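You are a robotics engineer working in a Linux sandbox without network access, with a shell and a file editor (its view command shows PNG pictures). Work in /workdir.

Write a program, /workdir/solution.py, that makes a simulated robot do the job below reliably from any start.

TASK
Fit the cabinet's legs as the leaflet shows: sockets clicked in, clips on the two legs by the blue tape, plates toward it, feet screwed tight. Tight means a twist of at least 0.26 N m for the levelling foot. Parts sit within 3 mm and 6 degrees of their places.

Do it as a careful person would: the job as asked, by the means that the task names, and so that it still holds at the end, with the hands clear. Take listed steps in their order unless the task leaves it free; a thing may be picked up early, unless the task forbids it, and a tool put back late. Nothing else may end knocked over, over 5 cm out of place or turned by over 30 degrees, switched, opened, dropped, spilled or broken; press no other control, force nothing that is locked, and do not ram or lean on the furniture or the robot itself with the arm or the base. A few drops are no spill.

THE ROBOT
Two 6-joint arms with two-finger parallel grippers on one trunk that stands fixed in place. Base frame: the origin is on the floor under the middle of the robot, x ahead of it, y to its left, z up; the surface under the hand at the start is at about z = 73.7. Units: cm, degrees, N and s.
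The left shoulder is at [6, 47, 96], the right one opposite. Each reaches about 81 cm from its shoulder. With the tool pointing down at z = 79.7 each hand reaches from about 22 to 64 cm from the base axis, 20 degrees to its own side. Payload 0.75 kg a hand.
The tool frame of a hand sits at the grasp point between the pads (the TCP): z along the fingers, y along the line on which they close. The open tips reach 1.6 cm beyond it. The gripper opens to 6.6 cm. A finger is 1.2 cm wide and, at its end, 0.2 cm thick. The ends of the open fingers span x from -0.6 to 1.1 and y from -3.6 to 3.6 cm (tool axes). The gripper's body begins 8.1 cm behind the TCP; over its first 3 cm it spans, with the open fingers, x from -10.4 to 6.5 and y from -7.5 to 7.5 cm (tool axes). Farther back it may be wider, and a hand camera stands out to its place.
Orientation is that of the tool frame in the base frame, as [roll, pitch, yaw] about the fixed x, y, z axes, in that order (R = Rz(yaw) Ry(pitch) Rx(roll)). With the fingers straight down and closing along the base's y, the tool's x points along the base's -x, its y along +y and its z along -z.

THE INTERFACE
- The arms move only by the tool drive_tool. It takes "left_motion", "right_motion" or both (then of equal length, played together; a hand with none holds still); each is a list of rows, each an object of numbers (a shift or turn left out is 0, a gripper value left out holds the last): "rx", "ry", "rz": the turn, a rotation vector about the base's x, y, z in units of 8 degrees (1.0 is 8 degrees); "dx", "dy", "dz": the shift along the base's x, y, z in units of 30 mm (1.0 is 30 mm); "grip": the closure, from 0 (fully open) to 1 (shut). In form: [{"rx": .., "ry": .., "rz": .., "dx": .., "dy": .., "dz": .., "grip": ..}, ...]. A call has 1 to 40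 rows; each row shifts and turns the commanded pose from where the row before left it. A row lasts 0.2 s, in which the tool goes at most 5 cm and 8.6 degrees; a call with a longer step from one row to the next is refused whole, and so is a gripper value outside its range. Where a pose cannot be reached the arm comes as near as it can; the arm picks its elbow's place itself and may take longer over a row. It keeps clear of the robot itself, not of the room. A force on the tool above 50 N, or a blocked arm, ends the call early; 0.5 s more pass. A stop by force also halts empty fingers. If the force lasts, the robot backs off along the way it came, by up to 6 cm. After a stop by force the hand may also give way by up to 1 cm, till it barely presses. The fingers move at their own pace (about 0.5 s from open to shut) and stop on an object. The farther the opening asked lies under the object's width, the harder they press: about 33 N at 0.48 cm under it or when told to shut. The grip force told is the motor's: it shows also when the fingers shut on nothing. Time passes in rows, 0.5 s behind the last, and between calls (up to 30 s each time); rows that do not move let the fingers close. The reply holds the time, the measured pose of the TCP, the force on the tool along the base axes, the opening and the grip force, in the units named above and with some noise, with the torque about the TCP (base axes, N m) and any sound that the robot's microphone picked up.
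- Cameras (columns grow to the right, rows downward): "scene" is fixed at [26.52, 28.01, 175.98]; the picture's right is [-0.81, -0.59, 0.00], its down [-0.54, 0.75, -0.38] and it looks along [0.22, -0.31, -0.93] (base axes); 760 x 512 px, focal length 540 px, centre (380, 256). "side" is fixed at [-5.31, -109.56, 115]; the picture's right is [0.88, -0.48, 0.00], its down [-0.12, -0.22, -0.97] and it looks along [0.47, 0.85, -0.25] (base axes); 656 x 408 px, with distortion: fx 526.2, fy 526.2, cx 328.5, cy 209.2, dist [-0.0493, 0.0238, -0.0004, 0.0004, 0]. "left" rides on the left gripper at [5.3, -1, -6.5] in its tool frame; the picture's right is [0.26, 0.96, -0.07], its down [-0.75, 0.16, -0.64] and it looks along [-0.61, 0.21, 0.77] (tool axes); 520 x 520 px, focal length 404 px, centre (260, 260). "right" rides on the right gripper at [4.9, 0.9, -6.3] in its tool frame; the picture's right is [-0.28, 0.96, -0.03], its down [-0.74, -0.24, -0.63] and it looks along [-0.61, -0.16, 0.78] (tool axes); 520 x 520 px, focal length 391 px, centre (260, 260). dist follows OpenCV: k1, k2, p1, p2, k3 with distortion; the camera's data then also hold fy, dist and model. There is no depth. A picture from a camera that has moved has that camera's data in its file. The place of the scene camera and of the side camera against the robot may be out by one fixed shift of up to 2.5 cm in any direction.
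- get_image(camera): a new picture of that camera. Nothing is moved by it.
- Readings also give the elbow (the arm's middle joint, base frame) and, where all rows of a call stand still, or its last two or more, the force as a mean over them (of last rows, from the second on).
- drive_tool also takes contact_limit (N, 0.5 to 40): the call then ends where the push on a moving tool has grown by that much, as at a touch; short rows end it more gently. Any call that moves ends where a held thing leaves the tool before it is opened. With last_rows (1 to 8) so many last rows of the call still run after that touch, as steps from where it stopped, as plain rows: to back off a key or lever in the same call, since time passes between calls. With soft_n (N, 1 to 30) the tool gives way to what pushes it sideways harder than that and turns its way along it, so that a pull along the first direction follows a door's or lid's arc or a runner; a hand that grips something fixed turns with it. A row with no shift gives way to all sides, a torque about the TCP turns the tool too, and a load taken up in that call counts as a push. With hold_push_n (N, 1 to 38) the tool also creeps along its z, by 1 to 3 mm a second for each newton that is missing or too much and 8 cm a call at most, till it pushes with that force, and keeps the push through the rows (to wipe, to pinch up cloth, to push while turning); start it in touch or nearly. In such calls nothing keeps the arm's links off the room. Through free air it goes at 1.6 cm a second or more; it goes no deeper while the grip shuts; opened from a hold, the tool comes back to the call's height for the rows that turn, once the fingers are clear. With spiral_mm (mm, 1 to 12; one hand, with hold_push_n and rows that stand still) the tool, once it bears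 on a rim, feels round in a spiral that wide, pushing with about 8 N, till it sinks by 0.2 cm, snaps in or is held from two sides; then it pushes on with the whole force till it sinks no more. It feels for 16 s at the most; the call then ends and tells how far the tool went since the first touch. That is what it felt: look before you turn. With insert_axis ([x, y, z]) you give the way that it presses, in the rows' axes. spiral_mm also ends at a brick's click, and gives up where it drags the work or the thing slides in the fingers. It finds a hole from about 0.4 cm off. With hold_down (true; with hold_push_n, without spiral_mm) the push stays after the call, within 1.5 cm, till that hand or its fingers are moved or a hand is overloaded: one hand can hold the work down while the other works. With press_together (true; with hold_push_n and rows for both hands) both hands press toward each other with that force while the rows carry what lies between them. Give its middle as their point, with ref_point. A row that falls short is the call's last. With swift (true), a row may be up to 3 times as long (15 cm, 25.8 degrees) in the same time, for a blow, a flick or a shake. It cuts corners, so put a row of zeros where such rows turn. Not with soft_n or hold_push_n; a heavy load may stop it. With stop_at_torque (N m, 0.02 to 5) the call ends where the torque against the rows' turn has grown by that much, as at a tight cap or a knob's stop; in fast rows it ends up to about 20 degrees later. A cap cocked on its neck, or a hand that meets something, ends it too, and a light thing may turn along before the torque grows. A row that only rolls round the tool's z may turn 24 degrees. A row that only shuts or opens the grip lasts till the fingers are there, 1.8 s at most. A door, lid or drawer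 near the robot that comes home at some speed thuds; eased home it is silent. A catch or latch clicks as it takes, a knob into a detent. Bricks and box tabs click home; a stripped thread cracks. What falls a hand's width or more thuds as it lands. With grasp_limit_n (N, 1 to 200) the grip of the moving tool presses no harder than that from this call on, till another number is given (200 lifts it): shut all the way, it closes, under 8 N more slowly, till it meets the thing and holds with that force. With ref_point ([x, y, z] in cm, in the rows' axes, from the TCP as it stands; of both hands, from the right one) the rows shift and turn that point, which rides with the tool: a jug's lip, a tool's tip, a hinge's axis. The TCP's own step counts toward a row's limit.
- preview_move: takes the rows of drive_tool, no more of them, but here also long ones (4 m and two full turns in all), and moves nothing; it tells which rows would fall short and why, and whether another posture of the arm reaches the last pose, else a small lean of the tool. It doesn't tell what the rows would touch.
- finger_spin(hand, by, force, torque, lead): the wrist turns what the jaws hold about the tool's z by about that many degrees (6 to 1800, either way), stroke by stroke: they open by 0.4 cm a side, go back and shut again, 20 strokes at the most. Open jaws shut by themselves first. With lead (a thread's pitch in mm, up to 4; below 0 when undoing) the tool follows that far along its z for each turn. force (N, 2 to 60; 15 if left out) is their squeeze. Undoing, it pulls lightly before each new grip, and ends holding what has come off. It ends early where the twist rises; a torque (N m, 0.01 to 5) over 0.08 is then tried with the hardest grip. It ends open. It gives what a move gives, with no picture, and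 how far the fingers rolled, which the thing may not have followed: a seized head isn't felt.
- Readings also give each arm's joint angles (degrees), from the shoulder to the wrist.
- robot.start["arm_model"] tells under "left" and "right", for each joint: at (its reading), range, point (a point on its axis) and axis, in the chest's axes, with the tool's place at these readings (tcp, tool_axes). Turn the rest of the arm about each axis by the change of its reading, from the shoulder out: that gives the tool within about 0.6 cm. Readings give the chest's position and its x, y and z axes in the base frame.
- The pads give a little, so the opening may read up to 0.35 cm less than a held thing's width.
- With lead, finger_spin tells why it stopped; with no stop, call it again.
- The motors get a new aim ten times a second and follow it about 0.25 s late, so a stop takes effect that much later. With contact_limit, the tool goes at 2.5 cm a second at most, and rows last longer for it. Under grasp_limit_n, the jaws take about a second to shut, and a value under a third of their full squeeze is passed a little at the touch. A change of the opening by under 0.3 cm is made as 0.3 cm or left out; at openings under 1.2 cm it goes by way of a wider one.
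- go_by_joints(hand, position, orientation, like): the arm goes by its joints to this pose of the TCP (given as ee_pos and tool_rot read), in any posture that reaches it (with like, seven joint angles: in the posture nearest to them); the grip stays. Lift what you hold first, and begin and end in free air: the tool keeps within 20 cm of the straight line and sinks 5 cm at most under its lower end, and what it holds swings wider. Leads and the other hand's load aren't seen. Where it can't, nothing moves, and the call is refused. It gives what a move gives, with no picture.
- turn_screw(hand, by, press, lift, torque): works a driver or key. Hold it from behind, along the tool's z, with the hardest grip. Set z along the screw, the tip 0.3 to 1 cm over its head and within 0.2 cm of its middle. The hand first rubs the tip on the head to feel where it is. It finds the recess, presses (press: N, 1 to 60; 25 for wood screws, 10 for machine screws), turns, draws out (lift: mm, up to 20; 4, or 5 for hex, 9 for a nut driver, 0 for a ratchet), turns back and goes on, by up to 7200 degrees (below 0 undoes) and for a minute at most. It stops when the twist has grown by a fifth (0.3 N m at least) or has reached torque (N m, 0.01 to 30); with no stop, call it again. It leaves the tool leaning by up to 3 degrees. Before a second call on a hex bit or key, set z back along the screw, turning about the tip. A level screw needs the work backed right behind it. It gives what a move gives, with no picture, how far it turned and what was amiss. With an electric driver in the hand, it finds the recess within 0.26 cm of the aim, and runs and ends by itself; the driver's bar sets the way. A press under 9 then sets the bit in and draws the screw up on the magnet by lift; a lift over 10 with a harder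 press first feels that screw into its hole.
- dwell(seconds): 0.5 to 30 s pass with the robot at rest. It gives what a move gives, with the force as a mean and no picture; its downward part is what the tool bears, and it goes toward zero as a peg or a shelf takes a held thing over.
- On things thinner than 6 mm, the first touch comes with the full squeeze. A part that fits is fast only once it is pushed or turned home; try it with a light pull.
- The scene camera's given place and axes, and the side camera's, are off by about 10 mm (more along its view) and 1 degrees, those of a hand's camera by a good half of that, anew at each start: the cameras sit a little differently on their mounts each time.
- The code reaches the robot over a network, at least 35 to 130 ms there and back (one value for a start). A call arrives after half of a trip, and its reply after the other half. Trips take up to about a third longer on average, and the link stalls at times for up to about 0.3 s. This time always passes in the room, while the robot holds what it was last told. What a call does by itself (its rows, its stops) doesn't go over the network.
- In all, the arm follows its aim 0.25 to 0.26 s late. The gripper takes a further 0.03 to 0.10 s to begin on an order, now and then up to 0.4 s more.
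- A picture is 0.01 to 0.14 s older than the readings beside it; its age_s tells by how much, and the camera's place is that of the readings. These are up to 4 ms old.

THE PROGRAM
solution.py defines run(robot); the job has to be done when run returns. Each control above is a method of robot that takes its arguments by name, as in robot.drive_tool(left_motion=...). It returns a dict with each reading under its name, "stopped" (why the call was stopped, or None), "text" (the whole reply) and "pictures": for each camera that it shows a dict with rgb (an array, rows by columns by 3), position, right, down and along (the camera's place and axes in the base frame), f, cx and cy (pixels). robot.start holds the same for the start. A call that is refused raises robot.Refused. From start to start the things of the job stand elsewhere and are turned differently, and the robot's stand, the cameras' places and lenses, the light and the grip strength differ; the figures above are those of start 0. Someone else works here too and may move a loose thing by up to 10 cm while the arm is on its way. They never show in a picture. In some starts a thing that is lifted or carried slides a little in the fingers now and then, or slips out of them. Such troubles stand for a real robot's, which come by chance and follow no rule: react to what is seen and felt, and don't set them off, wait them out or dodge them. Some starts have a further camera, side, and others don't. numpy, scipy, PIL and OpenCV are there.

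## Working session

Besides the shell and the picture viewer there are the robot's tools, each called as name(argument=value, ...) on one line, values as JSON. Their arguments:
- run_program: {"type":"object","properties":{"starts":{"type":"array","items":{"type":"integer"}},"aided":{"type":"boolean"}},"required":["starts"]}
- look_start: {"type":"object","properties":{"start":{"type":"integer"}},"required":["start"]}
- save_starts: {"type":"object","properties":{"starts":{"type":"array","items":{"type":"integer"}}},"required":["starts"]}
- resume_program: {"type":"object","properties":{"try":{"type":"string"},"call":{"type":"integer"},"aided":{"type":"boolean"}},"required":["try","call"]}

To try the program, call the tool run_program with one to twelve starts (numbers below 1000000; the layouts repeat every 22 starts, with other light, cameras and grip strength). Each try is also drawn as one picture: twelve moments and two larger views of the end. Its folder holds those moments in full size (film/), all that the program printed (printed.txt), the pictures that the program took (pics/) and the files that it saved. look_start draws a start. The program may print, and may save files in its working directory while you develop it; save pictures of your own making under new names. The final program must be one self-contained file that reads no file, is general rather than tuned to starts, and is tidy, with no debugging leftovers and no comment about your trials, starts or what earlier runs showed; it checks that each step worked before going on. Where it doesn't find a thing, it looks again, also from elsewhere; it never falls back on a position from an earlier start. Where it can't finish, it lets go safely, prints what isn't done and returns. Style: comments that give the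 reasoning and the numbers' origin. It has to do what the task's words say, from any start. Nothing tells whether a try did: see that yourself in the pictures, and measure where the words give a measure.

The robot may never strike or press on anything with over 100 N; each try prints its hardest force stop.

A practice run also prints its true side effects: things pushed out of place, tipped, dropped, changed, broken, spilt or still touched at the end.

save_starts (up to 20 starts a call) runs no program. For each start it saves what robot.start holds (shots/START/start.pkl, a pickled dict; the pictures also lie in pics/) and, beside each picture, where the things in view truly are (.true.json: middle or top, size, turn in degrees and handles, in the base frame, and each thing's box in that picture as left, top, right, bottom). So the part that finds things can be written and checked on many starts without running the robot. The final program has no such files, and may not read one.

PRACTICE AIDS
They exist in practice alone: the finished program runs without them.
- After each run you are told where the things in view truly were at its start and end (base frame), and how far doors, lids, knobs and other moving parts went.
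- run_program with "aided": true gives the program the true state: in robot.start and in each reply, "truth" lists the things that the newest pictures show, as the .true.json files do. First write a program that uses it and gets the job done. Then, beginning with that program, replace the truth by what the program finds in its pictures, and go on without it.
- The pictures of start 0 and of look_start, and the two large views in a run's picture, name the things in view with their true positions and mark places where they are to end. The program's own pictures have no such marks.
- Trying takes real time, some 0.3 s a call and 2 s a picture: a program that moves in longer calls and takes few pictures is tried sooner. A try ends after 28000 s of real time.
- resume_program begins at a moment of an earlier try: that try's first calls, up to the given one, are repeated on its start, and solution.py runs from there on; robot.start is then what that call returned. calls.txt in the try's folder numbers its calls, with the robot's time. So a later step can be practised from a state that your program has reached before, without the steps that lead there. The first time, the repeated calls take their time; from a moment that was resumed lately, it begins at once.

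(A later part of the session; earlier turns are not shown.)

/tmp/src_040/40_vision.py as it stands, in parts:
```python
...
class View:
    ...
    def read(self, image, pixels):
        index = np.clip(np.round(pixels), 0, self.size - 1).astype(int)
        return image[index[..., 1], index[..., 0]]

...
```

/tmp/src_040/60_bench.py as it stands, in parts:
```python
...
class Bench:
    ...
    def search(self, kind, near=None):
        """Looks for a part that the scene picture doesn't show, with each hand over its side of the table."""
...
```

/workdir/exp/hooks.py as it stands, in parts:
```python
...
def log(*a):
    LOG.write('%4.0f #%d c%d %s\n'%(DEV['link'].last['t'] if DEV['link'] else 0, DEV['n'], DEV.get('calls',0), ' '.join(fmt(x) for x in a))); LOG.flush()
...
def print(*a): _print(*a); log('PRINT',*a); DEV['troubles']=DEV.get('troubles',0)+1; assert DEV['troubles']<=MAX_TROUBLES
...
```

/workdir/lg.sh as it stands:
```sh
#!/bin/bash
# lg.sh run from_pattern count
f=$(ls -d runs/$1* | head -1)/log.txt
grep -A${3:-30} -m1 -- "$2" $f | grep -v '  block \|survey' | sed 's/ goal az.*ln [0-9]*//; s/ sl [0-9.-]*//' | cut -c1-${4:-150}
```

```bash
cd /workdir && cat exp/hooks.py; f=$(ls -d runs/041_start441)/log.txt; grep -n 'stroke\|twists\|==\|turned\|slide\|slid' $f | sed 's/ goal az.*ln [0-9]*//; s/ sl [0-9.-]*//' | cut -c1-260 | head -90
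```

```text
import pickle, time
np.set_printoptions(precision=2, suppress=True, linewidth=400)
DEV = dict(n=0, truth=None, link=None, view=None, t0=time.time())
KIND={'leg socket':'socket','cabinet leg':'leg','kick board clip':'clip','levelling foot':'foot','cabinet floor panel':'panel','leg block':'leg block','socket block':'socket block'}
def fmt(x):
    if isinstance(x, Fit):
        if DEV['view'] is not None and hasattr(x,'debug'): DEV['fits'].append(x.debug)
        return 'sup %.2f/%d' % (x.support, x.count)
    if isinstance(x, Arm):
        T=x.tool; DEV['tool']=T
        return '%s%s az %.0f ln %.0f sl %.1f Fz %.0f Tz %.2f gap %.2f' % (x.side[0], fmt(T[:3,3]), wrap(heading(T[:3,1])-90), 180-tilt_of(T), x.slack(T), x.reading('force')[2], x.reading('torque')[2], x.gap)
    if isinstance(x, Thing):
        s='%s%s y%.0f t%.1f' % (x.kind, fmt(x.place), yaw_of(x.pose), tilt_of(x.pose))
        c=[t for t in DEV['truth'] or [] if KIND.get(t['name'])==x.kind]
        if c:
            mid=carry(x.pose,[0,-.42*x.shape.scale*(x.kind=='clip'),(x.shape.height-x.shape.stem)/2-(BOARDS[x.kind][2]/2*x.shape.scale if x.kind in BOARDS else 0)])
            t=min(c,key=lambda t:norm(t['centre']-mid)); s+=' (err%s y%.0f T%d)'%(fmt(mid-t['centre']),wrap(yaw_of(x.pose)-t['yaw'],x.shape.period or 1),t['tilt'])
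        return s
    if isinstance(x, np.ndarray):
        if x.shape==(4,4): return 'off'+fmt(DEV['tool'][:3,3]-x[:3,3])+' goal az %.0f ln %.0f'%(wrap(heading(x[:3,1])-90),180-tilt_of(x))
        return '['+' '.join('%.2f'%v for v in x.ravel())+']'
    if isinstance(x, float): return '%.2f'%x
    return str(x)
LOG=open('log.txt','w')
def log(*a):
    LOG.write('%4.0f #%d c%d %s\n'%(DEV['link'].last['t'] if DEV['link'] else 0, DEV['n'], DEV.get('calls',0), ' '.join(fmt(x) for x in a))); LOG.flush()
def _flush():
    v=DEV['view']
    if v is not None: pickle.dump(dict(v,fits=DEV['fits']),open('p_%03d.pkl'%DEV['n'],'wb'))
def _picture(self, camera):
    _flush()
    r=self.robot.get_image(camera=camera); DEV['n']+=1; DEV['calls']=DEV.get('calls',0)+1; DEV['truth']=r.get('truth'); p=r['pictures'][camera]; job=DEV['job']
    d=dict(p); d['rgb']=cv2.imencode('.png',p['rgb'])[1]; a={a.side:a for a in job.arms}.get(camera)
    d.update(cam=camera,truth=DEV['truth'],pose=a.tool@a.mount if a else job.scene_pose,tool=a and a.tool,gap=a and a.gap,load=a and a.load and (a.load.kind,a.load.pose),scale=job.panel and job.scale,
             things=job.panel and [(t.kind,t.pose,t.sunk) for t in job.boards+job.parts()])
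    DEV['view']=d; DEV['fits']=[]
    return p
Link.picture=_picture
_call=Link.call
def _call2(self,control,**k):
    DEV['calls']=DEV.get('calls',0)+1; r=_call(self,control,**k)
    ex=[x for x in r['text'].split('\n') if not x.startswith(('left','right','chest','t:')) and 'snap' not in x and 'torque grew' not in x]
    if ex: log('  !!',ex)
    return r
Link.call=_call2
_init=Job.__init__
STATE=None
class _Proxy:
    def __init__(s,robot):
        s._r=robot; first=dict(STATE['start']); first['pictures']={k:dict(p,rgb=np.zeros(p['rgb'],np.uint8)) for k,p in first['pictures'].items()}; s.start=first
    def __getattr__(s,k): return getattr(s._r,k)
def _init2(self,robot):
    _init(self,_Proxy(robot) if STATE else robot); DEV['job']=self; DEV['link']=self.link
    if not STATE: return
    self.link.call('dwell',seconds=.5); self.shapes=make_shapes(STATE['scale']); self.scene_pose=STATE['scene_pose']
    if 'values' in STATE:
        v=STATE['values']; Calibration(self.arms,np.eye(4),1).misses(v); self.home=upright(v[36:39],v[39]); x,y=STATE['edge']; self.edge=upright(toward(y)*x/toward(y)[0]+UP*(v[38]-1.8*v[40]),y)
    else:
        self.home,self.edge=STATE['home'],STATE['edge']
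        for a,s in zip(self.arms,STATE['arms']): a.zero,a.base,a.mount,a.trim=s
    for kind,pose,sunk in STATE['things']:
        t=Thing(self.shapes[kind],pose,sunk)
        if kind=='panel': self.panel=t
        elif kind in BOARDS: self.blocks[kind]=t
        else:
            local=inv(self.panel.pose)@pose; c=[c for c in CORNERS if norm((local-self.seat(kind,c))[:2,3])<1.5]
            if c: self.fitted[c[0]][kind]=t.at(local)
            else: self.loose.append(t)
    self.done=STATE.get('done') or {(k,c) for c in CORNERS for k in self.fitted[c]}
    for a in self.arms: a.jump(a.tool)
    if Job.work is _work0: self.work=self.assemble
_work0=Job.work
_attempt=Job.attempt
def _attempt2(self,*a,**k):
    if self.edge is not None:
        s=dict(self.link.robot.start); s.pop('truth',0); s['pictures']={k:dict(p,rgb=np.shape(p['rgb'])) for k,p in s['pictures'].items()}
        pickle.dump(dict(start=s,scale=self.scale,scene_pose=self.scene_pose,done=self.done,home=getattr(self,'home',None),edge=self.edge,arms=[(a.zero,a.base,a.mount,a.trim) for a in self.arms],
          things=[(t.kind,t.pose,t.sunk) for t in self.boards+self.parts()]),open('s_%d.pkl'%DEV.get('calls',0),'wb'))
    return _attempt(self,*a,**k)
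Job.attempt=_attempt2
Job.__init__=_init2
_print=print
def print(*a): _print(*a); log('PRINT',*a); DEV['troubles']=DEV.get('troubles',0)+1; assert DEV['troubles']<=MAX_TROUBLES
MAX_TROUBLES=14
_run=run
def run(robot):
    try: _run(robot)
    except AssertionError: pass
    except Exception:
        import traceback; log(traceback.format_exc()); _print('CRASH')
    finally: _flush(); log('real',time.time()-DEV['t0'],'cpu',time.process_time())
1:   2 #0 c2 == calibrating 0
23:  85 #21 c46 == looking round 0
27:  88 #22 c48 == front left socket 0
43: 134 #25 c77 == front right socket 0
64: 201 #30 c121 == drawing the panel near 0
68: 204 #31 c123 slide [52.33 -4.15 74.84 -0.00 -0.00 -122.07] [40.79 0.70 74.84 -0.00 -0.00 -98.34] 56.98
73: 237 #33 c143   slid [0.20 0.34 0.00 0.00 0.00 -0.24] l[34.65 14.15 77.09] az -17 ln 4 Fz 0 Tz -0.22 gap 3.70 r[30.97 -10.73 77.21] az 3 ln 0 sl 15.1 Fz -3 Tz -0.10 gap 3.70
74: 247 #33 c151 == back left socket 0
89: 289 #36 c183 == back right socket 0
111: 364 #41 c239 == back right leg 0
125: 398 #44 c263 == front right leg 0
141: 438 #47 c291 == back left leg 0
162: 518 #52 c350 == front left leg 0
185: 601 #57 c406 == front left clip 0
209: 657 #60 c445 == front right clip 0
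239: 736 #65 c497 == back right foot 0
250: 772 #67 c516   stroke 152.76 [45.82 -13.10 1.17] r[45.79 -13.08 87.40] az -117 ln 1 Fz 2 Tz 0.14 gap 4.23 False
251: 793 #67 c522   stroke 317.69 [45.83 -13.04 0.86] r[45.78 -12.97 86.82] az -121 ln 0 Fz 2 Tz 0.13 gap 4.26 False
252: 816 #67 c529   stroke 317.50 [45.83 -13.04 0.59] r[45.78 -13.04 86.59] az -121 ln 0 Fz 6 Tz 0.14 gap 4.23 False
253: 838 #67 c536   stroke 317.52 [45.86 -12.92 0.34] r[45.83 -12.93 86.33] az -121 ln 0 Fz 0 Tz 0.15 gap 4.23 False
254: 865 #67 c546   stroke 313.02 [45.83 -12.90 0.08] r[45.86 -12.99 85.90] az -116 ln 0 Fz 9 Tz 0.11 gap 4.23 False
255: 901 #67 c557   stroke 235.50 [45.59 -12.74 -0.09] r[45.50 -12.68 85.99] az -39 ln 0 Fz 3 Tz 0.04 gap 4.23 True
256: 918 #68 c574   turned? sup 0.25/381 [-0.60 0.59 0.00 -0.00 -0.00 0.18]
257: 918 #68 c574   twists [0.12 0.17 0.23 0.23 0.31 0.36 0.51 0.50 0.51 0.59] r[45.66 -12.83 85.87] az -172 ln 0 Fz 13 Tz 0.59 gap 4.26 off[-0.09 -0.04 -0.07]
261: 928 #69 c580 == back right foot 1
268: 967 #71 c609   stroke 7.19 [44.76 -13.11 0.02] r[44.73 -13.04 86.25] az 33 ln 0 Fz 1 Tz -0.05 gap 4.28 True
269: 981 #72 c623   turned? sup 0.76/381 [-0.70 1.43 -0.00 0.01 0.02 -7.75]
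270: 981 #72 c623   twists [0.17 0.24 0.29 0.42 0.56 0.55 0.58 0.57] r[44.88 -13.13 85.88] az -170 ln 0 Fz 11 Tz 0.57 gap 4.28 off[-0.12 -0.04 -0.03]
274: 991 #73 c629 == front right foot 0
286:1028 #75 c647   stroke 152.67 [31.13 -3.57 1.22] r[31.09 -3.50 87.50] az -99 ln 1 Fz -0 Tz 0.11 gap 4.23 False
287:1051 #75 c655   stroke 317.90 [31.10 -3.51 0.98] r[31.14 -3.56 87.09] az -102 ln 0 Fz 0 Tz 0.10 gap 4.23 False
288:1073 #75 c662   stroke 317.91 [31.15 -3.56 0.71] r[31.09 -3.40 86.82] az -102 ln 0 Fz 3 Tz 0.17 gap 4.23 False
289:1093 #75 c670   stroke 317.90 [31.16 -3.50 0.47] r[31.17 -3.60 86.41] az -102 ln 1 Fz 0 Tz 0.13 gap 4.26 False
290:1116 #75 c676   stroke 317.50 [31.12 -3.45 0.26] r[31.14 -3.36 86.41] az -102 ln 1 Fz 4 Tz 0.09 gap 4.26 False
291:1144 #75 c684   stroke 214.92 [30.83 -3.37 0.08] r[30.90 -3.35 86.01] az 1 ln 0 Fz 3 Tz -0.03 gap 4.26 True
292:1165 #76 c707   turned? sup 0.21/381 [0.26 0.52 -0.00 0.00 0.01 -1.04]
293:1165 #76 c707   twists [0.20 0.18 0.30 0.33 0.46 0.38 0.45 0.54 0.46 0.57 0.40 0.56 0.42 0.40 0.53] r[30.92 -3.36 86.20] az -158 ln 0 Fz 4 Tz 0.53 gap 4.26 off[-0.14 0.05 -0.08]
297:1175 #77 c713 == front right foot 1
304:1210 #79 c738   stroke 3.64 [30.92 -3.25 -0.02] r[30.87 -3.31 86.31] az 57 ln 1 Fz 4 Tz 0.01 gap 4.26 True
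305:1229 #80 c760   turned? sup 0.64/381 [1.47 1.48 -0.00 -0.01 0.01 -7.62]
306:1229 #80 c760   twists [0.15 0.16 0.17 0.20 0.23 0.29 0.38 0.49 0.40 0.47 0.46 0.55 0.58 0.39 0.36 0.55] r[30.86 -3.16 85.95] az -158 ln 0 Fz 11 Tz 0.55 gap 4.23 off[-0.10 0.02 -0.05]
310:1239 #81 c766 == front right foot 2
317:1276 #83 c792   stroke 4.26 [30.61 -3.39 0.00] r[30.61 -3.32 86.26] az 56 ln 0 Fz 3 Tz -0.07 gap 4.28 True
318:1290 #84 c807   turned? sup 0.65/381 [1.01 1.23 -0.00 -0.02 0.00 -6.24]
319:1290 #84 c807   twists [0.18 0.24 0.33 0.37 0.38 0.55 0.47 0.50 0.49 0.51] r[30.60 -3.41 85.89] az -153 ln 0 Fz 14 Tz 0.51 gap 4.28 off[-0.06 -0.01 -0.07]
322:1301 #85 c813 == back left foot 0
324:1301 #85 c813 == back left foot 1
331:1318 #87 c825 == back left foot 2
338:1336 #89 c837 == back left foot 3
345:1356 #91 c850 == back left foot 4
352:1373 #93 c862 == back left foot 5
359:1393 #95 c875 == front left foot 0
385:1482 #102 c934   stroke 62.63 [52.65 8.30 1.30] l[52.71 8.61 87.57] az -98 ln 16 Fz 3 Tz 0.11 gap 4.23 False
386:1494 #102 c940   stroke 122.91 [52.62 8.36 1.23] l[52.70 8.78 87.27] az -103 ln 20 Fz 2 Tz 0.17 gap 4.23 False
387:1506 #102 c945   stroke 115.50 [52.63 8.29 1.15] l[52.69 8.60 87.52] az -99 ln 15 Fz 3 Tz 0.11 gap 4.28 False
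388:1518 #102 c950   stroke 115.13 [52.72 8.31 1.04] l[52.78 8.61 87.37] az -99 ln 15 Fz 3 Tz 0.15 gap 4.28 False
389:1530 #102 c957   stroke 115.35 [52.66 8.39 0.92] l[52.71 8.71 87.05] az -99 ln 15 Fz 1 Tz 0.15 gap 4.28 False
390:1544 #102 c965   stroke 115.33 [52.49 8.22 0.62] l[52.42 8.51 87.19] az -99 ln 15 Fz 3 Tz 0.09 gap 4.28 False
391:1556 #102 c973   stroke 115.29 [52.53 8.23 0.51] l[52.62 8.56 86.69] az -99 ln 15 Fz 3 Tz 0.12 gap 4.26 False
392:1569 #102 c981   stroke 115.31 [52.46 8.31 0.26] l[52.76 8.76 86.09] az -99 ln 14 Fz 4 Tz 0.10 gap 4.23 False
393:1584 #102 c987   stroke 112.05 [52.66 8.37 0.14] l[52.66 8.66 86.46] az -96 ln 15 Fz 13 Tz 0.11 gap 4.23 False
394:1603 #102 c993   stroke 113.56 [52.69 8.38 0.03] l[52.68 8.70 86.31] az -97 ln 16 Fz 14 Tz 0.12 gap 4.23 False
395:1622 #102 c999   stroke 113.70 [52.73 8.33 -0.08] l[52.78 8.68 86.00] az -97 ln 15 Fz 14 Tz 0.13 gap 4.23 False
396:1639 #102 c1005   stroke 113.88 [52.69 8.27 -0.21] l[52.69 8.56 85.94] az -98 ln 15 Fz 14 Tz 0.16 gap 4.23 False
397:1658 #102 c1011   stroke 113.62 [52.57 8.30 -0.27] l[52.51 8.54 85.73] az -97 ln 15 Fz 17 Tz 0.16 gap 4.23 False
398:1678 #102 c1020   stroke 113.93 [52.34 8.30 -0.26] l[52.39 8.76 85.75] az -98 ln 15 Fz 13 Tz 0.15 gap 4.23 False
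399:1701 #102 c1029   stroke 119.11 [52.45 8.22 -0.19] l[52.77 8.65 85.47] az -99 ln 15 Fz 13 Tz 0.38 gap 4.26 True
400:1737 #102 c1070   twists [0.08 0.10 0.16 0.22 0.30 0.36 0.40 0.31 0.47 0.40 0.37 0.42 0.48 0.44 0.35 0.50 0.43 0.47 0.41 0.46 0.46 0.41 0.52 0.38 0.21 0.39 0.33 0.20 0.23 0.45 0.43 0.44 0.25 0.25 0.38 0.49] l[52.05 8.42 85.97] az -15 ln 15 Fz 13 Tz 0.54 ga
401:1739 #102 c1072   stroke 3.10 [52.42 8.44 -0.03] l[52.01 8.56 86.07] az -14 ln 14 Fz -2 Tz 0.03 gap 4.26 True
402:1756 #103 c1092   turned? sup 0.11/381 [0.72 -0.86 0.00 0.00 0.00 -1.22]
403:1756 #103 c1092   twists [0.17 0.19 0.23 0.29 0.45 0.45 0.50 0.56 0.60 0.40 0.35 0.54] l[52.17 8.23 86.26] az 9 ln 15 Fz 10 Tz 0.54 gap 4.28 off[-0.14 0.10 -0.04]
407:1764 #104 c1098 == front left foot 1
414:1806 #106 c1126   stroke 39.50 [51.91 8.65 -0.00] l[51.92 8.96 86.54] az -79 ln 15 Fz 2 Tz 0.19 gap 4.28 True
415:1820 #106 c1141   twists [0.21 0.22 0.30 0.23 0.37 0.47 0.51 0.63] l[51.56 8.51 86.47] az 14 ln 15 Fz 8 Tz 0.58 gap 4.28 off[-0.16 0.13 -0.07]
419:1827 #107 c1147 == front left foot 2
426:1866 #109 c1176   stroke 3.56 [51.08 8.92 0.09] l[50.93 9.09 86.29] az -44 ln 8 Fz 1 Tz -0.01 gap 4.26 True
427:1881 #109 c1192   twists [0.14 0.16 0.15 0.18 0.36 0.45 0.52 0.56 0.71] l[50.85 8.95 86.38] az 12 ln 10 Fz 8 Tz 0.74 gap 4.28 off[-0.07 0.12 -0.04]
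430:1888 #110 c1198 == putting the panel back 0
447:1982 #115 c1225 == putting the panel back 1
455:1993 #117 c1236 == front left clip 0
462:2011 #119 c1248 == front left clip 1
```

```bash
cd /workdir && ./lg.sh 041_start451 "putting the panel back" 60 230 | grep -v 'sight\|  load'; cat runs/040_start451/printed.txt | cut -c1-400; grep -h '!!' runs/0[34]*/log.txt | sed 's/^ *[0-9]* #[0-9]* c[0-9]*//; s/[0-9.]\+/N/g' | sort | uniq -c | sort -rn | head -12 | cut -c1-330
```

```text
1427 #83 c814 == putting the panel back 0
1430 #84 c816   shove 90 11.00 left (-10, -10)
1435 #85 c818   panel sup 1.00/20 sup 1.00/16 [0.03 -0.03 0.01 0.06 0.06 -0.01] panel[38.88 4.61 75.62] y-91 t0.1
1465 #85 c825   shoved l[29.26 2.49 76.03] az -3 ln 13 Fz 14 Tz 0.72 gap 6.61 off[-4.85 -2.18 0.31]
1472 #86 c829   shove 180 5.00 right (0, 0)
1477 #87 c831   panel sup 1.00/43 sup 1.00/15 sup 1.00/24 sup 1.00/29 [0.00 0.06 -0.00 -0.05 0.09 0.09] panel[45.67 2.69 75.60] y-89 t0.1
1495 #87 c837   shoved r[47.07 -16.73 75.80] az 91 ln 3 Fz 16 Tz 0.95 gap 6.61 off[1.14 -3.54 0.10]
1501 #88 c841   shove 90 4.00 left (0, 0)
1506 #89 c843   panel sup 1.00/78 sup 1.00/42 [-0.00 -0.03 0.02 -0.06 -0.04 -0.06] panel[46.10 4.15 75.63] y-88 t0.1
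1520 #89 c847   shoved l[30.45 3.28 75.78] az 2 ln 4 Fz 20 Tz 1.21 gap 6.61 off[-3.59 -0.38 0.01]
1527 #90 c851   shove 180 3.50 right (0, 0)
1532 #91 c853   panel sup 1.00/77 sup 1.00/18 sup 1.00/28 sup 1.00/26 [0.02 0.04 0.03 -0.00 -0.01 0.09] panel[46.61 3.91 75.63] y-87 t0.0
1544 #91 c856   shoved r[48.06 -16.36 75.79] az 93 ln 3 Fz 15 Tz 0.82 gap 6.61 off[0.58 -2.91 0.03]
1551 #92 c860 == front left clip 0
1555 #93 c862   panel sup 1.00/67 sup 1.00/13 [0.03 0.05 -0.02 0.03 -0.11 -0.05] panel[46.82 4.42 75.58] y-86 t0.1
1555 #93 c862   seat sup 0.79/107 [0.13 -0.12 0.09 -0.94 -0.09 5.38] clip[36.23 18.08 78.51] y-81 t0.9
1561 #93 c866   round l[35.60 18.08 80.71] az 0 ln 32 Fz 4 Tz 0.03 gap 6.57 off[0.01 0.01 -0.04]
1570 #93 c871   press 4 l[35.71 18.19 80.64] az -6 ln 34 Fz 9 Tz -0.08 gap 4.25 off[0.04 0.05 -0.01] 
1571 #93 c872   press 9 l[35.72 18.19 80.63] az -6 ln 33 Fz 10 Tz 0.03 gap 4.25 off[0.05 0.05 -0.02] 
1577 #94 c877   panel sup 1.00/66 sup 0.90/20 [-0.09 0.08 -0.04 -0.01 -0.16 0.01] panel[46.83 4.43 75.56] y-86 t0.2
1577 #94 c877   seat sup 0.84/108 [0.07 0.10 0.05 -1.08 0.07 0.17] clip[36.46 18.16 78.46] y-86 t1.1
1577 #94 c877 == front right clip 0
1584 #95 c880   panel sup 1.00/51 sup 0.94/54 [-0.08 0.00 0.00 0.09 0.09 0.17] panel[46.82 4.51 75.60] y-86 t0.1
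1584 #95 c880   seat sup 0.88/102 [0.06 -0.06 -0.01 -0.87 -0.73 -10.15] clip[38.11 -10.56 78.43] y-96 t1.0
1590 #95 c884   round r[37.49 -10.49 80.69] az 0 ln 32 Fz 2 Tz 0.15 gap 6.61 off[0.02 0.05 0.05]
1599 #95 c889   press 4 r[37.63 -10.72 80.73] az 10 ln 33 Fz 9 Tz -0.21 gap 4.28 off[0.07 -0.05 0.03] 
1600 #95 c890   press 9 r[37.64 -10.71 80.71] az 10 ln 33 Fz 14 Tz -0.24 gap 4.28 off[0.07 -0.03 -0.00] 
1606 #96 c895   panel sup 1.00/47 sup 0.93/30 [-0.11 -0.03 0.01 0.12 0.05 -0.02] panel[46.82 4.52 75.61] y-86 t0.1
1606 #96 c895   seat sup 0.81/97 [0.11 0.23 -0.02 -0.24 0.23 0.85] clip[38.39 -10.58 78.44] y-85 t0.3
1606 #96 c895 == clearing the hands 0
1611 #96 c896 PRINT All legs are fitted.
1611 #96 c896 real 2391.36 cpu 54.58
putting the panel back: the left arm was stopped (stopped in row 32 (left hand): the arm was blocked (hand on something outside); the commanded pose is now the measured one)
putting the panel back: the left arm was stopped (stopped in row 6 (left hand): the arm was blocked (hand on something outside); the commanded pose is now the measured one)
All legs are fitted.
    316    !! ['stops so far: N, the hardest at N N']
      4    !! ['stops so far: N, the hardest at N N', 'stopped in row N (left hand): the force on the tool passed its limit at N N (the readings are from after the stop); the commanded pose is now the measured one']
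      1    !! ['heard: thud, thud, thud', 'stopped in row N (right hand): the held thing left the tool; the commanded pose is now the measured one']
```

```bash
cd /workdir && cat > /tmp/turns.py <<'E'
import glob,re,numpy as np
for D in sorted(glob.glob('runs/03[2-4]*')+glob.glob('runs/041*')+glob.glob('runs/02[67]*')):
    try: L=open(D+'/log.txt').read().split('\n')
    except: continue
    out=[];last=None;mx=[];sh=[]
    for l in L:
        m=re.search(r'panel\[(\S+) (\S+) \S+\] y(-?\d+)',l)
        if m: last=int(m[3])
        if re.search(r'== (.* foot 0|putting the panel back 0)',l): out.append(last)
        m=re.search(r'twists \[(.*?)\]',l)
        if m and m[1]: mx.append(max(map(float,m[1].split())))
        m=re.search(r'shoved .*off\[(\S+) (\S+) (\S+)\]',l)
        if m: sh.append(round(float(np.hypot(float(m[1]),float(m[2]))),1))
    print(D[5:],np.diff(out),mx,sh)
E
python3 /tmp/turns.py
```

```text
026_start220 [0 0 0 0] [0.58, 0.6, 0.56, 0.6] [0.2]
026_start221 [ 0  0  0 -2] [0.72, 0.63, 0.7, 0.64] [0.2]
026_start222 [ 0 -2 -1  0] [0.68, 0.67, 0.72, 0.56] [0.6]
026_start223 [-1  0  0  0] [0.16, 0.62, 0.58, 0.52, 0.61] [0.4, 0.3]
026_start224 [0 0 0 1] [0.61, 0.56, 0.53, 0.58] [0.2]
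026_start225 [0 0 0 0] [0.21, 0.49, 0.57, 0.62, 0.57] [0.2]
026_start226 [0 0 1 0] [0.69, 0.81, 0.63, 0.59] [0.4]
026_start227 [-2  0 -1  0] [0.59, 0.57, 0.63, 0.69] [0.1]
026_start228 [ 0 -1  1  0] [0.56, 0.68, 0.5, 0.68] [0.5]
026_start229 [0 0 0 0] [0.61, 0.78, 0.73, 0.55] [0.4]
026_start230 [ 0 -1  1  0] [0.67, 0.69, 0.56, 0.63] [1.4]
026_start231 [0 0 0 0] [0.64, 0.69, 0.64, 0.55] [1.4, 1.1]
027_start232 [0 0 0 0] [0.66, 0.66, 0.73, 0.64] [0.2]
027_start233 [0 0 0 0] [0.73, 0.62, 0.85, 0.78] [1.0]
027_start234 [0 0 0 0] [0.66, 0.82, 0.64, 0.79] [0.2]
027_start235 [0 0 0 0] [0.73, 0.66, 0.73, 0.85] [0.2]
027_start236 [0 0 0 0] [0.76, 0.69, 0.73, 0.62] [1.1, 0.9, 0.9]
027_start237 [0 0 0 0] [0.72, 0.79, 0.72, 0.73] [0.4]
027_start238 [0 0 0 0] [0.67, 0.85, 0.7, 0.62] [0.7]
027_start239 [-1  0  0] [0.63, 0.67] []
027_start240 [0 0 1 0] [0.68, 0.73, 0.17, 0.16, 0.67, 0.65] [1.2, 0.3]
027_start241 [-1 -1  0  0] [0.71, 0.74, 0.63, 0.68] [0.3]
027_start242 [0 0 0 0] [0.83, 0.77, 0.66, 0.71] [0.7]
027_start245 [0 0 0 0] [0.68, 0.69, 0.69, 0.66] [0.2]
032_start264 [-1  0  0  0] [0.64, 0.66, 0.64, 0.75] [0.1]
032_start267 [-1 -1  1  0] [0.18, 0.69, 0.65, 0.76, 0.63] [0.4, 0.2]
032_start269 [0 0 0 0] [0.67, 0.64, 0.16, 0.2, 0.21, 0.21, 0.65, 0.69] [0.5]
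032_start272 [ 0 -1  1 -2] [0.69, 0.71, 0.76, 0.74] [1.0]
032_start275 [-1  0  0  0] [0.23, 0.63, 0.74, 0.67, 0.66] [0.4, 0.7]
032_start276 [-1  1 -1  1] [0.64, 0.62, 0.7, 0.65] [0.5]
032_start278 [-1  0  0  0] [0.75, 0.63, 0.68, 0.64] [0.6]
032_start280 [0 0 0 0] [0.73, 0.79, 0.64, 0.64] [1.8, 1.1, 1.5]
032_start283 [-1  0  0  0] [0.81, 0.66, 0.65, 0.72] [0.3, 1.2, 1.2]
032_start284 [ 0 -1  0  1] [0.72, 0.82, 0.64, 0.63] [0.4, 0.7]
032_start300 [-2  0  1  0] [0.7, 0.69, 0.64, 0.67] [0.5]
032_start305 [-1  0  0 -1] [0.7, 0.69, 0.77, 0.78] [0.3, 0.5, 0.2]
033_start331 [0 0 0 0] [0.62, 0.67, 0.78, 0.71] [0.7]
033_start332 [0 0 0 0] [0.73, 0.7, 0.8, 0.71] [0.8]
033_start333 [ 1 -2  0  1] [0.66, 0.76, 0.76, 0.63] [0.6]
033_start334 [0 0 0 0] [0.91, 0.63, 0.76, 0.73] [0.4]
033_start336 [1 0 0 0] [0.66, 0.62, 0.8] [0.4]
033_start337 [ 0  0  1 -1] [0.21, 0.79, 0.68, 0.76, 0.64] [0.7]
033_start338 [0 0 4 0] [0.62, 0.82, 0.29, 0.23, 0.23, 0.23, 0.71, 0.81] [1.7]
033_start339 [-1  0  0  0] [0.63, 0.79, 0.79, 0.63] [0.6]
033_start341 [0 0 0 0] [0.65, 0.76, 0.7, 0.79] [0.4]
033_start343 [0 0 0 0] [0.4, 0.89, 0.75, 0.66, 0.88] [2.8]
033_start344 [0 0 0 0] [0.62, 0.63, 0.76, 0.66] [0.2]
033_start345 [-1  0  0  0] [0.78, 0.66, 0.62, 0.68] [0.3]
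034_start396 [-1  0  0  0] [0.75, 0.64, 0.72, 0.7] [0.8, 0.4]
034_start401 [0 0 0 0] [0.68, 0.67, 0.62, 0.69] [0.4]
034_start402 [0 0 1 0] [0.65, 0.81, 0.8] [0.4]
034_start404 [ 1 -1  1  0] [0.94, 0.65, 0.65, 0.68] [0.3]
034_start406 [0 0 0 0] [0.62, 0.86, 0.66, 0.63] [0.8]
034_start408 [-3 -3 -1 -1] [0.6, 0.61, 0.66, 0.65] [0.4, 0.8]
034_start412 [0 1 0 0] [0.7, 0.78, 0.77, 0.69] [1.0]
034_start413 [0 0 0 0] [0.64, 0.65, 0.65, 0.63] [0.4]
034_start414 [0 0 0 0] [0.67, 0.77, 0.85, 0.63] [1.2]
034_start415 [-2  0  1 -1] [1.0, 0.66, 0.8, 0.68] [0.3, 0.3, 0.3]
034_start416 [0 0 0 0] [0.66, 0.76, 0.71, 0.68] [0.9, 0.2]
034_start417 [ 0 -1  1 -1] [0.7, 0.75, 0.8, 0.81] [0.4]
041_start441 [-27 -26  -1 252] [0.59, 0.58, 0.57, 0.58, 0.55, 0.52, 0.6, 0.63, 0.71] [0.5, 0.6]
041_start451 [0 0 0 0] [0.62, 0.71, 0.72, 0.69] [5.3, 3.7, 3.6, 3.0]
041_start454 [-1  1  0  0] [0.72, 0.66, 0.76, 0.7] [0.8]
```

```bash
cd /workdir && cat src/70_handling.py
```

```text
# ---------------------------------------------------------------------------
# Handling the parts
# ---------------------------------------------------------------------------

# Heights on each kind: where the pads should bear, and how low the fingertips may come
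# (clear of the socket's flange, and of what the clip and the foot lie on).
GRIPS = {"socket": (1.75, 0.75), "leg": (4.0, 2.5), "clip": (1.05, 0.35), "foot": (0.95, 0.3)}
LEEWAY = 2.0  # how much wider than a part the fingers open
# The push (N) that tries whether a part has found its hole, and how far it then sinks at least;
# on the rim it reads 0.25 at most. The socket's pegs are tight, and the foot soon meets its thread.
ENTRY = {"socket": (16.0, 0.35), "leg": (9.0, 0.38), "clip": (8.0, 0.35), "foot": (7.0, 0.2)}
LEANS = np.arange(0.0, 46.0, 4.0)
AZIMUTHS = np.arange(-180.0, 180.0, 10.0)
ATTITUDES = np.array([frame(axes=leaning(azimuth, lean)) for lean in LEANS for azimuth in AZIMUTHS])


def grasps(thing, attitudes=ATTITUDES):
    """Tool poses that hold an upright part. The fingers always close level, so a lean doesn't tip it."""
    bearing, lowest = np.array(GRIPS[thing.kind]) * thing.shape.scale
    poses, fingers = attitudes.copy(), attitudes[..., :3, 2]
    beyond = (bearing - lowest - 0.6 * norm(fingers[..., :2], axis=-1)) / -fingers[..., 2]
    poses[..., :3, 3] = carry(thing.pose, UP * bearing) + fingers * (beyond - FINGER_REACH)[..., None]
    return poses


def righting_grasps(part):
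    """Tool poses that hold a fallen part by its widest round, closing along the line that it is tilted about;
    and with each, the part's pose in the tool's frame."""
    bearing = part.bodies[0].mean(axis=0)
    height = bearing[2] - np.vstack(part.bodies)[:, 2].min() - 0.35  # the fingertips stay off what it lies on
    spins, tools, loads = range(0, 360, 30 if tilt_of(part.pose) > 165 else 360), [], []
    for spin, side, lean in itertools.product(spins, (-90, 90), range(-48, 49, 4)):
        pose = spun(part.pose, heading(part.pose[2]) - 90 + spin)
        axes = leaning(yaw_of(pose) + side, lean)
        beyond = min((height - 0.6 * norm(axes[:2, 2])) / -axes[2, 2], 0.8)
        tools.append(frame(bearing + axes[:, 2] * (beyond - FINGER_REACH), axes))
        loads.append(inv(tools[-1]) @ pose)
    return np.array(tools), loads


def alike(thing):
    """The poses in which the part would sit just the same."""
    return np.array([spun(thing.pose, turn) for turn in range(0, 360, thing.shape.period or 15)])


class Hands(Bench):
    # Planning

    def grasp_costs(self, arm, part, goal=None):
        """All grasps of the part, and their strain at the pick and, if there is one, at the goal."""
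        poses = grasps(part)
        lift = frame(UP * 2.5)  # the way out of a hole or into one must be in reach, too
        costs = arm.strain(lift @ poses)
        if part.kind == "clip":  # the fingers must miss the plate's corners, which a lean brings nearer
            skew = np.abs(poses[:, :3, 1] @ part.pose[:3, 1])
            costs += np.where(skew + 0.4 * norm(poses[:, :2, 2], axis=1) < 0.42, 3 * skew ** 2, np.inf)
        if part.kind == "leg":  # the tenon has to show: inside the picture, and not behind the leg's own rim
            cameras = poses @ arm.mount
            rays = unit(carry(part.pose, -UP * part.shape.stem) - cameras[:, :3, 3])
            above = np.degrees(np.arcsin(arm.upper_ray[1]) - np.arcsin((rays * cameras[:, :3, 1]).sum(axis=1)))
            aslant = np.degrees(np.arccos(-rays[:, 2]))
            costs += (np.maximum(above + 8, 0) + 0.4 * np.maximum(28 - aslant, 0)) * (0.1 if goal is None else 1.0)
        if goal is not None:
            lift = frame(UP * (self.way_in(part.kind) + 0.5))
            costs += 1.5 * arm.strain((lift @ alike(goal) @ inv(part.pose))[:, None] @ poses).min(axis=0)
        return poses, costs

    def easiest(self, part, poses, costs, places):
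        """(cost, index) of the best tool pose that has room for holding the part at its place."""
        best = np.inf, 0
        for i in np.argsort(costs):
            if costs[i] >= best[0]:
                break
            room = self.room(poses[i], part.shape.waist + LEEWAY, places[i])
            if room > 0.1:
                best = min(best, (costs[i] + 4 * max(1.0 - room, 0), i))
        return best

    def best_grasp(self, arm, part, goal=None, later=0.0):
        """(cost, tool pose) of the easiest grasp, with its later costs; the cost is infinite if there is none."""
        poses, costs = self.grasp_costs(arm, part, goal)
        cost, i = self.easiest(part, poses, costs + later, [part.place] * len(poses))
        return cost, poses[i]

    def way_in(self, kind):
        """How far a part sinks from its first touch to its seat."""
        return self.shapes["leg"].height if kind == "clip" else self.shapes[kind].stem

    def tool_for(self, arm, goal):
        """The easiest tool pose that brings the load to the goal, or to a pose that is as good."""
        poses = alike(goal) @ inv(arm.load.pose)
        costs = arm.strain(frame(UP * 0.5) @ poses, 140, spare=0)
        if np.isinf(costs.min()):
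            raise Trouble(f"the {goal.kind} can't be brought there as it is held")
        return poses[costs.argmin()]

    # Picking and setting down

    def close_look(self, arm, part, grasp):
        """Looks at a loose part from just over its grasp; if it isn't there, from higher up."""
        for distance, radius, least in ((12.5, 1.5, 0.55), (30.0, 13.0, 0.8)):
            seen = self.sight(self.look_at(arm, part, grasp[:3, :3], distance), part, radius, least)
            if seen:
                if norm(seen.middle - part.middle) > 2 and part.sunk and seen.sunk:
                    break  # its block may have been moved, with all the others in it
                if part.kind == "socket" and not seen.fallen:
                    seen.pose = spun(seen.pose, quarter_turns(seen, part))
                log("  look", distance, seen.place - part.place, seen)  #DEV
                return seen if radius < 2 else self.settled(seen)
        self.loose.remove(part)
        raise Trouble(f"the {part.kind} isn't where it was")

    def take_hold(self, arm, part, grasp):
        """From above the part: down round it, and shut."""
        above = raised(grasp, part.shape.height - GRIPS[part.kind][1] * self.scale + 0.8)
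        arm.move(raised(above, max(arm.tool[2, 3] - above[2, 3], 0)), above, pace=2.5, grip=part.shape.waist + LEEWAY)
        arm.settle(above, 0.15, tries=3)
        arm.move(grasp, pace=1.0)
        if not arm.settle(grasp, 0.07, tries=4):
            arm.settle(grasp, 0.2, tries=3)
        log("  round", arm, grasp)  #DEV
        arm.confirm(grasp, 0.5, f"the fingers don't get round the {part.kind}")
        self.shut_on(arm, part)

    def shut_on(self, arm, part):
        arm.set_grip(0)
        if not self.holds(arm, part):
            trouble = Missing if arm.gap < part.shape.waist else Trouble
            arm.set_grip(OPENING)
            raise trouble(f"the fingers missed the {part.kind}")

    @staticmethod
    def holds(arm, part):
        width = 2 * part.shape.radius if part.fallen else part.shape.waist
        return -0.55 < arm.gap - width < 0.25  # the pads give by up to 0.35

    def pick(self, arm, part, goal=None, later=0.0):
        for _ in range(4):
            part = self.stand_up(part)
            cost, grasp = self.best_grasp(arm, part, goal, later)
            if np.isinf(cost):
                break
            seen = self.close_look(arm, part, grasp)
            near = norm(seen.place - part.place) < 2 and not seen.fallen
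            turn = abs(wrap(yaw_of(seen.pose) - yaw_of(part.pose))) if part.kind == "clip" else 0
            part.pose, part.sunk = seen.pose, seen.sunk
            grasp = grasps(part, grasp)
            if near and turn < 8 and arm.slack(raised(grasp, 2.5)) > 0:
                self.take_hold(arm, part, grasp)
                pose = inv(arm.tool) @ part.pose
                pose[1, 3] -= carry(pose, UP * GRIPS[part.kind][0] * self.scale)[1]  # the fingers centre it
                self.lift(arm, part, pose)
                return
        raise Trouble(f"the {arm.side} hand can't get at the {part.kind}")

    def lift(self, arm, part, pose):
        """Lifts the part that the fingers have shut on, and that has this pose in the tool's frame."""
        self.loose.remove(part)
        arm.load = Thing(part.shape, pose, sunk=False)
        arm.relax()
        above = raised(arm.tool, 2.5)
        arm.move(above, pace=0.6)
        log("  lifted", part.kind, part.sunk, arm, above)  #DEV
        if part.sunk:  # a stem that is twisted in its hole jams and brings the block along; this sets it free
            arm.play(arm.track([turned(above, part.place, 5 * toward(angle)[1]) for angle in range(0, 721, 45)]))
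            log("  freed", part.kind, arm, above)  #DEV
        self.check_load(arm)

    @staticmethod
    def let_go(arm):
        arm.relax()
        here, arm.load = arm.tool, None
        arm.set_grip(arm.gap + LEEWAY - 0.3)
        arm.move(raised(here, 3.0), arm.eased(raised(here, 6.0)), pace=1.5)

    def stands(self, kind, taker, goal=None, tilts=()):
        """The poses in which a part can be stood on the panel, or laid at these tilts, and their costs to the taker."""
        poses, costs = [], []
        for x, y in itertools.product((-7.5, -5, -2.5, 0, 2.5, 5, 7.5), (-10, -7, -3, 0, 3, 7)):
            place = carry(self.panel.pose, np.array([x, y, 0]) * self.scale)
            part = self.standing(kind, place, yaw_of(self.panel.pose))
            if near_any(part, self.parts(), 8):
                continue
            for turn in range(0, 360, 15):
                poses.append(spun(part.pose, turn))
                if turn < (part.shape.period or 1):
                    costs.append(self.best_grasp(taker, part.at(poses[-1]), goal)[0] + self.hazard(place))
                else:
                    costs.append(costs[-(part.shape.period or 15) // 15])
            # Laid down, it costs more than any strain; least where the next go is easiest,
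            # which is in the panel's middle, with its top pointing just past the shoulder.
            for tilt, turn in itertools.product(tilts, range(-180, 180, 15)):
                poses.append(self.standing(kind, place, taker.outward(place) - 90 + turn, tilt).pose)
                costs.append(15 + tilt / 3 + abs(abs(turn) - 30) / 10 + norm([x, y]) / 2)
        if not poses:
            raise Trouble(f"there is no place to stand the {kind}")
        return np.array(poses), np.array(costs)

    def table_stands(self, kind):
        """The like on the bare table, no farther out than the boards show it to go."""
        ends = [board.place[1] + side * 10 for board in self.boards for side in (-1, 1)]
        places = [carry(self.edge, np.array([x, y, 0.0])) for x in range(4, 30, 3) for y in range(-60, 61, 3)]
        parts = [self.standing(kind, place, 0) for place in places
                 if min(ends) < place[1] < max(ends) and all(board.outside(place) > 4 for board in self.boards)]
        poses = [spun(part.pose, turn) for part in parts if not near_any(part, self.parts(), 8)
                 for turn in range(0, 360, 15)]
        return np.reshape(poses, (-1, 4, 4)), np.array([self.hazard(pose[:3, 3]) for pose in poses])

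    def unload(self, arm):
        """Frees a hand: upright on the panel if it gets there with this hold, else on the table, else laid down."""
        on_panel = self.stands(arm.load.kind, arm, tilts=RESTS[arm.load.kind][1:])
        on_table = self.table_stands(arm.load.kind)
        self.set_down(arm, (np.r_[on_panel[0], on_table[0]], np.r_[on_panel[1], on_table[1] + 10]))

    def best_stand(self, arm, load, stands):
        """(cost, tool pose) for setting this load down in the best of these poses."""
        tools = stands[0] @ inv(load.pose)
        costs = np.where(tools[:, 2, 2] < -0.6, arm.strain(frame(UP) @ tools), np.inf)  # a lean of 53 degrees at most
        cost, i = self.easiest(load, tools, costs + stands[1], stands[0][:, :3, 3])
        return cost, tools[i]

    def set_down(self, arm, stands):
        cost, tool = self.best_stand(arm, arm.load, stands)
        if np.isinf(cost):
            raise Trouble(f"there is no place to stand the {arm.load.kind}")
        part = arm.load.at(tool @ arm.load.pose)
        if part.fallen:
            self.travel(arm, raised(tool, 3.0))
        else:  # on its narrow stem it has to be set plumb
            with contextlib.suppress(Unseen):  # once it is down, it can be looked at from elsewhere
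                self.look_with_load(arm, tool, part.place - UP * part.shape.stem)
            axis = tool[:3, :3] @ arm.load.pose[:3, 2]
            axes = rot(np.degrees(np.cross(axis, UP))) @ tool[:3, :3]
            tool = frame(part.place - axes @ arm.load.place, axes)
            if np.isinf(arm.strain(tool, 140, spare=0)):
                raise Trouble(f"the {part.kind} can't be set down there as it is held")
        arm.move(raised(tool, 2.0), raised(tool, 0.4), pace=2.0)
        arm.settle(raised(tool, 0.4), 0.1, tries=3)
        arm.move(raised(tool, -0.1), pace=0.2)
        arm.push(raised(tool, -0.1), 2.0)
        log("  down", arm, tool)  #DEV
        # A part that has slid in the fingers touches early; a gap of more than that is air.
        arm.confirm(tool, 1.5, f"the {part.kind} doesn't come down to the panel")
        self.loose.append(self.settled(part.at(arm.tool @ arm.load.pose)))
        self.let_go(arm)
        return self.loose[-1]

    def stand_up(self, part):
        """Stands a fallen part on the panel. The hand takes it leaning one way and sets it down leaning the other,
        which rights it by up to 100 degrees; so it may take several goes."""
        for _ in range(7):
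            if not part.fallen:
                return part
            tilts = [tilt for tilt in RESTS[part.kind] if 0 < tilt < tilt_of(part.pose) + 14]
            (poses, loads), offers = righting_grasps(part), []
            for arm in self.arms:
                stands, costs = self.stands(part.kind, arm, tilts=tilts), arm.strain(frame(UP * 2.5) @ poses)
                for i in np.flatnonzero(np.isfinite(costs)):
                    costs[i] += self.best_stand(arm, part.at(loads[i]), stands)[0]
                offers.append((*self.easiest(part, poses, costs, [part.place] * len(poses)), arm, stands))
            cost, i, arm, stands = min(offers, key=lambda offer: offer[0])
            log("  righting", part, cost, arm.side)  #DEV
            if np.isinf(cost):
                break
            seen = self.close_look(arm, part, poses[i])
            turn = np.degrees(np.cross(part.pose[:3, 2], seen.pose[:3, 2]))[2]
            grasp = upright(seen.middle, turn) @ frame(-part.middle) @ poses[i]
            as_planned = norm(seen.middle - part.middle) < 2 and seen.pose[:3, 2] @ part.pose[:3, 2] > 0.98
            part.pose, part.sunk = seen.pose, seen.sunk
            if as_planned:
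                self.travel(arm, raised(grasp, 6.0))
                self.take_hold(arm, part, grasp)
                self.lift(arm, part, loads[i])
                part = self.set_down(arm, stands)
        raise Trouble(f"the fallen {part.kind} can't be stood up")

    def hand_over(self, giver, part, taker, goal):
        """Stands a part on the panel where, and turned so that, the taker can best bring it to the goal."""
        stands = self.stands(part.kind, taker, goal)
        # It has to be set down with the same lean as it is picked with.
        later = [self.best_stand(giver, part.at(inv(grasp) @ part.pose), stands)[0]
                 for grasp in grasps(part)[::len(AZIMUTHS)]]
        self.pick(giver, part, later=np.repeat(later, len(AZIMUTHS)))
        return self.set_down(giver, stands)

    # Fitting

    def aim_load(self, arm, corner):
        """The tool pose at which the load first touches its hole. Both are taken from one picture,
        so that what is left of the arm's errors drops out."""
        kind = arm.load.kind
        mouth = raised(self.seat(kind, corner), self.way_in(kind))
        goal = arm.load.at(self.panel.pose @ mouth)
        view, panel = self.look_with_load(arm, self.tool_for(arm, goal), goal.place - UP * goal.shape.stem)
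        # While the panel is pushed back, the clips' plates creep toward its middle by 2 or 3 degrees.
        lead = 1.3 * np.sign(CORNERS[corner][0]) if kind == "clip" else 0
        goal = upright(carry(panel, mouth[:3, 3]), yaw_of(panel) + lead)
        if kind == "foot" and "clip" in self.fitted[corner]:
            self.sway(view, panel, "clip", corner)
        if kind in ("clip", "foot"):
            goal = shifted(goal, self.sway(view, panel, "leg", corner))
        return self.tool_for(arm, arm.load.at(goal))

    def sway(self, view, panel, kind, corner):
        """Checks that a leg or clip, which only stands in its place, is still there; gives how far its top is off."""
        part = self.fitted[corner][kind].at(panel @ self.seat(kind, corner))
        others = [other for other in self.parts() if other.kind != kind]
        fit = Fit(view, part, (0.05, 0.05, 0.03, 1.5, 1.5, 6.0 if kind == "clip" else 0.1), others=others)
        log(" ", kind, "top", fit, fit.thing.top - part.top)  #DEV
        # After a setback, it has just had a look of its own.
        if fit.support < 0.35 and fit.count > 20 and not self.setbacks:
            raise Trouble(f"the {kind} isn't to be seen in its place")
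        return (fit.thing.top - part.top) * (fit.support > 0.6)

    @staticmethod
    def sunk_by(arm, touch):
        """How far the load has gone down since the tool had the pose of the first touch."""
        return (carry(touch, arm.load.place) - carry(arm.tool, arm.load.place))[2]

    @staticmethod
    def wiggle(arm, pose, radius, twist, force):
        """Bears down while the load goes once round a small circle and twists to and fro."""
        centre = carry(pose, arm.load.place)
        circle = [turned(shifted(pose, toward(angle) * radius), centre, twist * toward(2 * angle)[1])
                  for angle in range(0, 421, 30)]
        arm.play(arm.track(circle + [pose], force))

    def feel_in(self, arm, touch):
        """Sets the load on its hole and slides it in growing circles until it sinks. Tells whether it did.

        It slides under 4 N: more would drag the loose panel or swing the part in the fingers."""
        force, depth = ENTRY[arm.load.kind]
        twist = 30 if arm.load.kind == "leg" else 12  # degrees for each cm of radius; a leg's turn is hard to see
        arm.move(raised(touch, 2.0), raised(touch, 0.35), pace=2.0)
        arm.settle(raised(touch, 0.35), 0.05, carry(arm.load.pose, -UP * arm.load.shape.stem))
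        arm.move(raised(touch, -0.05), pace=0.2)
        log("  touch", arm, touch)  #DEV
        for radius in (0.0, 0.08, 0.16, 0.24, 0.32):
            if radius:
                self.wiggle(arm, raised(touch, -self.sunk_by(arm, touch)), radius, twist * radius, 3.5)
            arm.push(raised(touch, -self.sunk_by(arm, touch)), force)
            log("  circle", radius, arm, touch)  #DEV
            if self.sunk_by(arm, touch) > depth:
                return True
        return False

    def press_home(self, arm, touch, firmly=False):
        """Pushes the entered load down to its seat, a socket until it clicks. Tells whether it got there."""
        kind, way, force = arm.load.kind, self.way_in(arm.load.kind), 3.0
        # A part that binds would throw the soft arm sideways, so the aim is never far ahead of it.
        while kind != "socket" and force < 16 and (before := self.sunk_by(arm, touch)) < way - 0.4:
            arm.move(raised(touch, -before - (0.5 if before < 3.5 else 0.8)), pace=0.5)
            if self.sunk_by(arm, touch) < before + 0.12:
                force += 1.5
                self.wiggle(arm, raised(touch, -before - 0.1), 0.1, 6.0 if kind == "clip" else 2.0, force)
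            log("  down", force, arm, touch)  #DEV
        # The socket's snap takes up to 32 N, and the joints' friction reads as some newtons more.
        # Under that much, a hand that leans by over 15 degrees cocks the socket; so it leaves that to a new grasp.
        for force in range(18, 70 if firmly or tilt_of(touch) > 165 else 30, 5) if kind == "socket" else (4, 9):
            if self.clicked() or arm.reading("force")[2] > 41:
                break
            arm.push(frame(arm.tool[:3, 3] - UP * 0.05, touch[:3, :3]), force)
            log("  press", force, arm, raised(touch, -way), self.link.heard)  #DEV
        return self.clicked() if kind == "socket" else -0.3 < self.sunk_by(arm, touch) - way < 0.45

    def clicked(self):
        return any(sound in self.link.heard for sound in ("snap", "click"))

    def check_seat(self, arm, kind, corner, axes):
        """Looks at a part on its corner, notes its pose, and returns how far it is off: x, y, z, tilt, turn."""
        view, seat = self.look_at(arm, self.stack(corner)[kind], axes), self.seat(kind, corner)
        panel = self.see_panel(view)
        part = self.fitted[corner].pop(kind)
        turns = {"foot": FLUTE_TURNS, "clip": range(-32, 33, 8)}.get(kind, [0])
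        # Once let go, it may have dropped to its seat.
        poses = [panel @ spun(pose, turn) for pose in (part.pose, seat) for turn in turns]
        hidden = view.mask(view.cover + bodies_of(other for other in self.parts() if other.top[2] > poses[0][2, 3] + 1))
        poses += peaks(view, [part.at(pose) for pose in poses], grid(1.0, 0.1), 3.5, hidden, 1)
        fit = max((Fit(view, part.at(pose), (0.3, 0.3, 0.3, 1.5, 1.5, 6.0), reaches, self.parts())
                   for pose in poses for reaches in ((14, 8, 5, 3, 3), (5, 3, 3))), key=lambda fit: fit.closeness)
        log("  seat", fit, to_six(inv(panel @ seat) @ fit.pose), fit.thing)  #DEV
        if fit.support < 0.55:
            self.fitted[corner][kind] = part
            return np.full(5, np.inf)
        self.fitted[corner][kind] = part.at(inv(panel) @ fit.pose)
        off = inv(panel @ seat) @ fit.pose
        return np.r_[off[:3, 3], tilt_of(off), wrap(yaw_of(off)) if kind == "clip" else 0]

    def insert(self, arm, corner):
        """Brings the load onto its corner; a foot only into the mouth of its thread."""
        kind = arm.load.kind
        for count in range(3):
            if count == 2 and kind == "socket":  # its pegs are hidden, and may lie the other way
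                arm.load.pose = spun(arm.load.pose, 90)
            touch, home = self.aim_load(arm, corner), False
            self.link.heard = ""
            try:
                home = self.feel_in(arm, touch) and (kind == "foot" or self.press_home(arm, touch))
            finally:
                # A part that is well in stays there, whatever has happened: it would pull up what it is in.
                if home or self.sunk_by(arm, touch) > 0.55:
                    self.leave_load(arm, corner)
            if not arm.load:
                return
            arm.relax()
            arm.move(raised(touch, 1.5), pace=0.3)
        raise Trouble(f"the {kind} doesn't go in")

    def leave_load(self, arm, corner):
        """Notes that the load is now on the corner, and that the panel has gone along with it."""
        pose, kind, arm.load = arm.tool @ arm.load.pose, arm.load.kind, None
        off = (pose - self.panel.pose @ self.seat(kind, corner))[:3, 3]
        self.note_panel(shifted(self.panel.pose, off))
        # If it seems lower than its seat, the fingers have slid down on it.
        self.fitted[corner][kind] = Thing(self.shapes[kind], inv(self.panel.pose) @ raised(pose, max(-off[2], 0)))
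```

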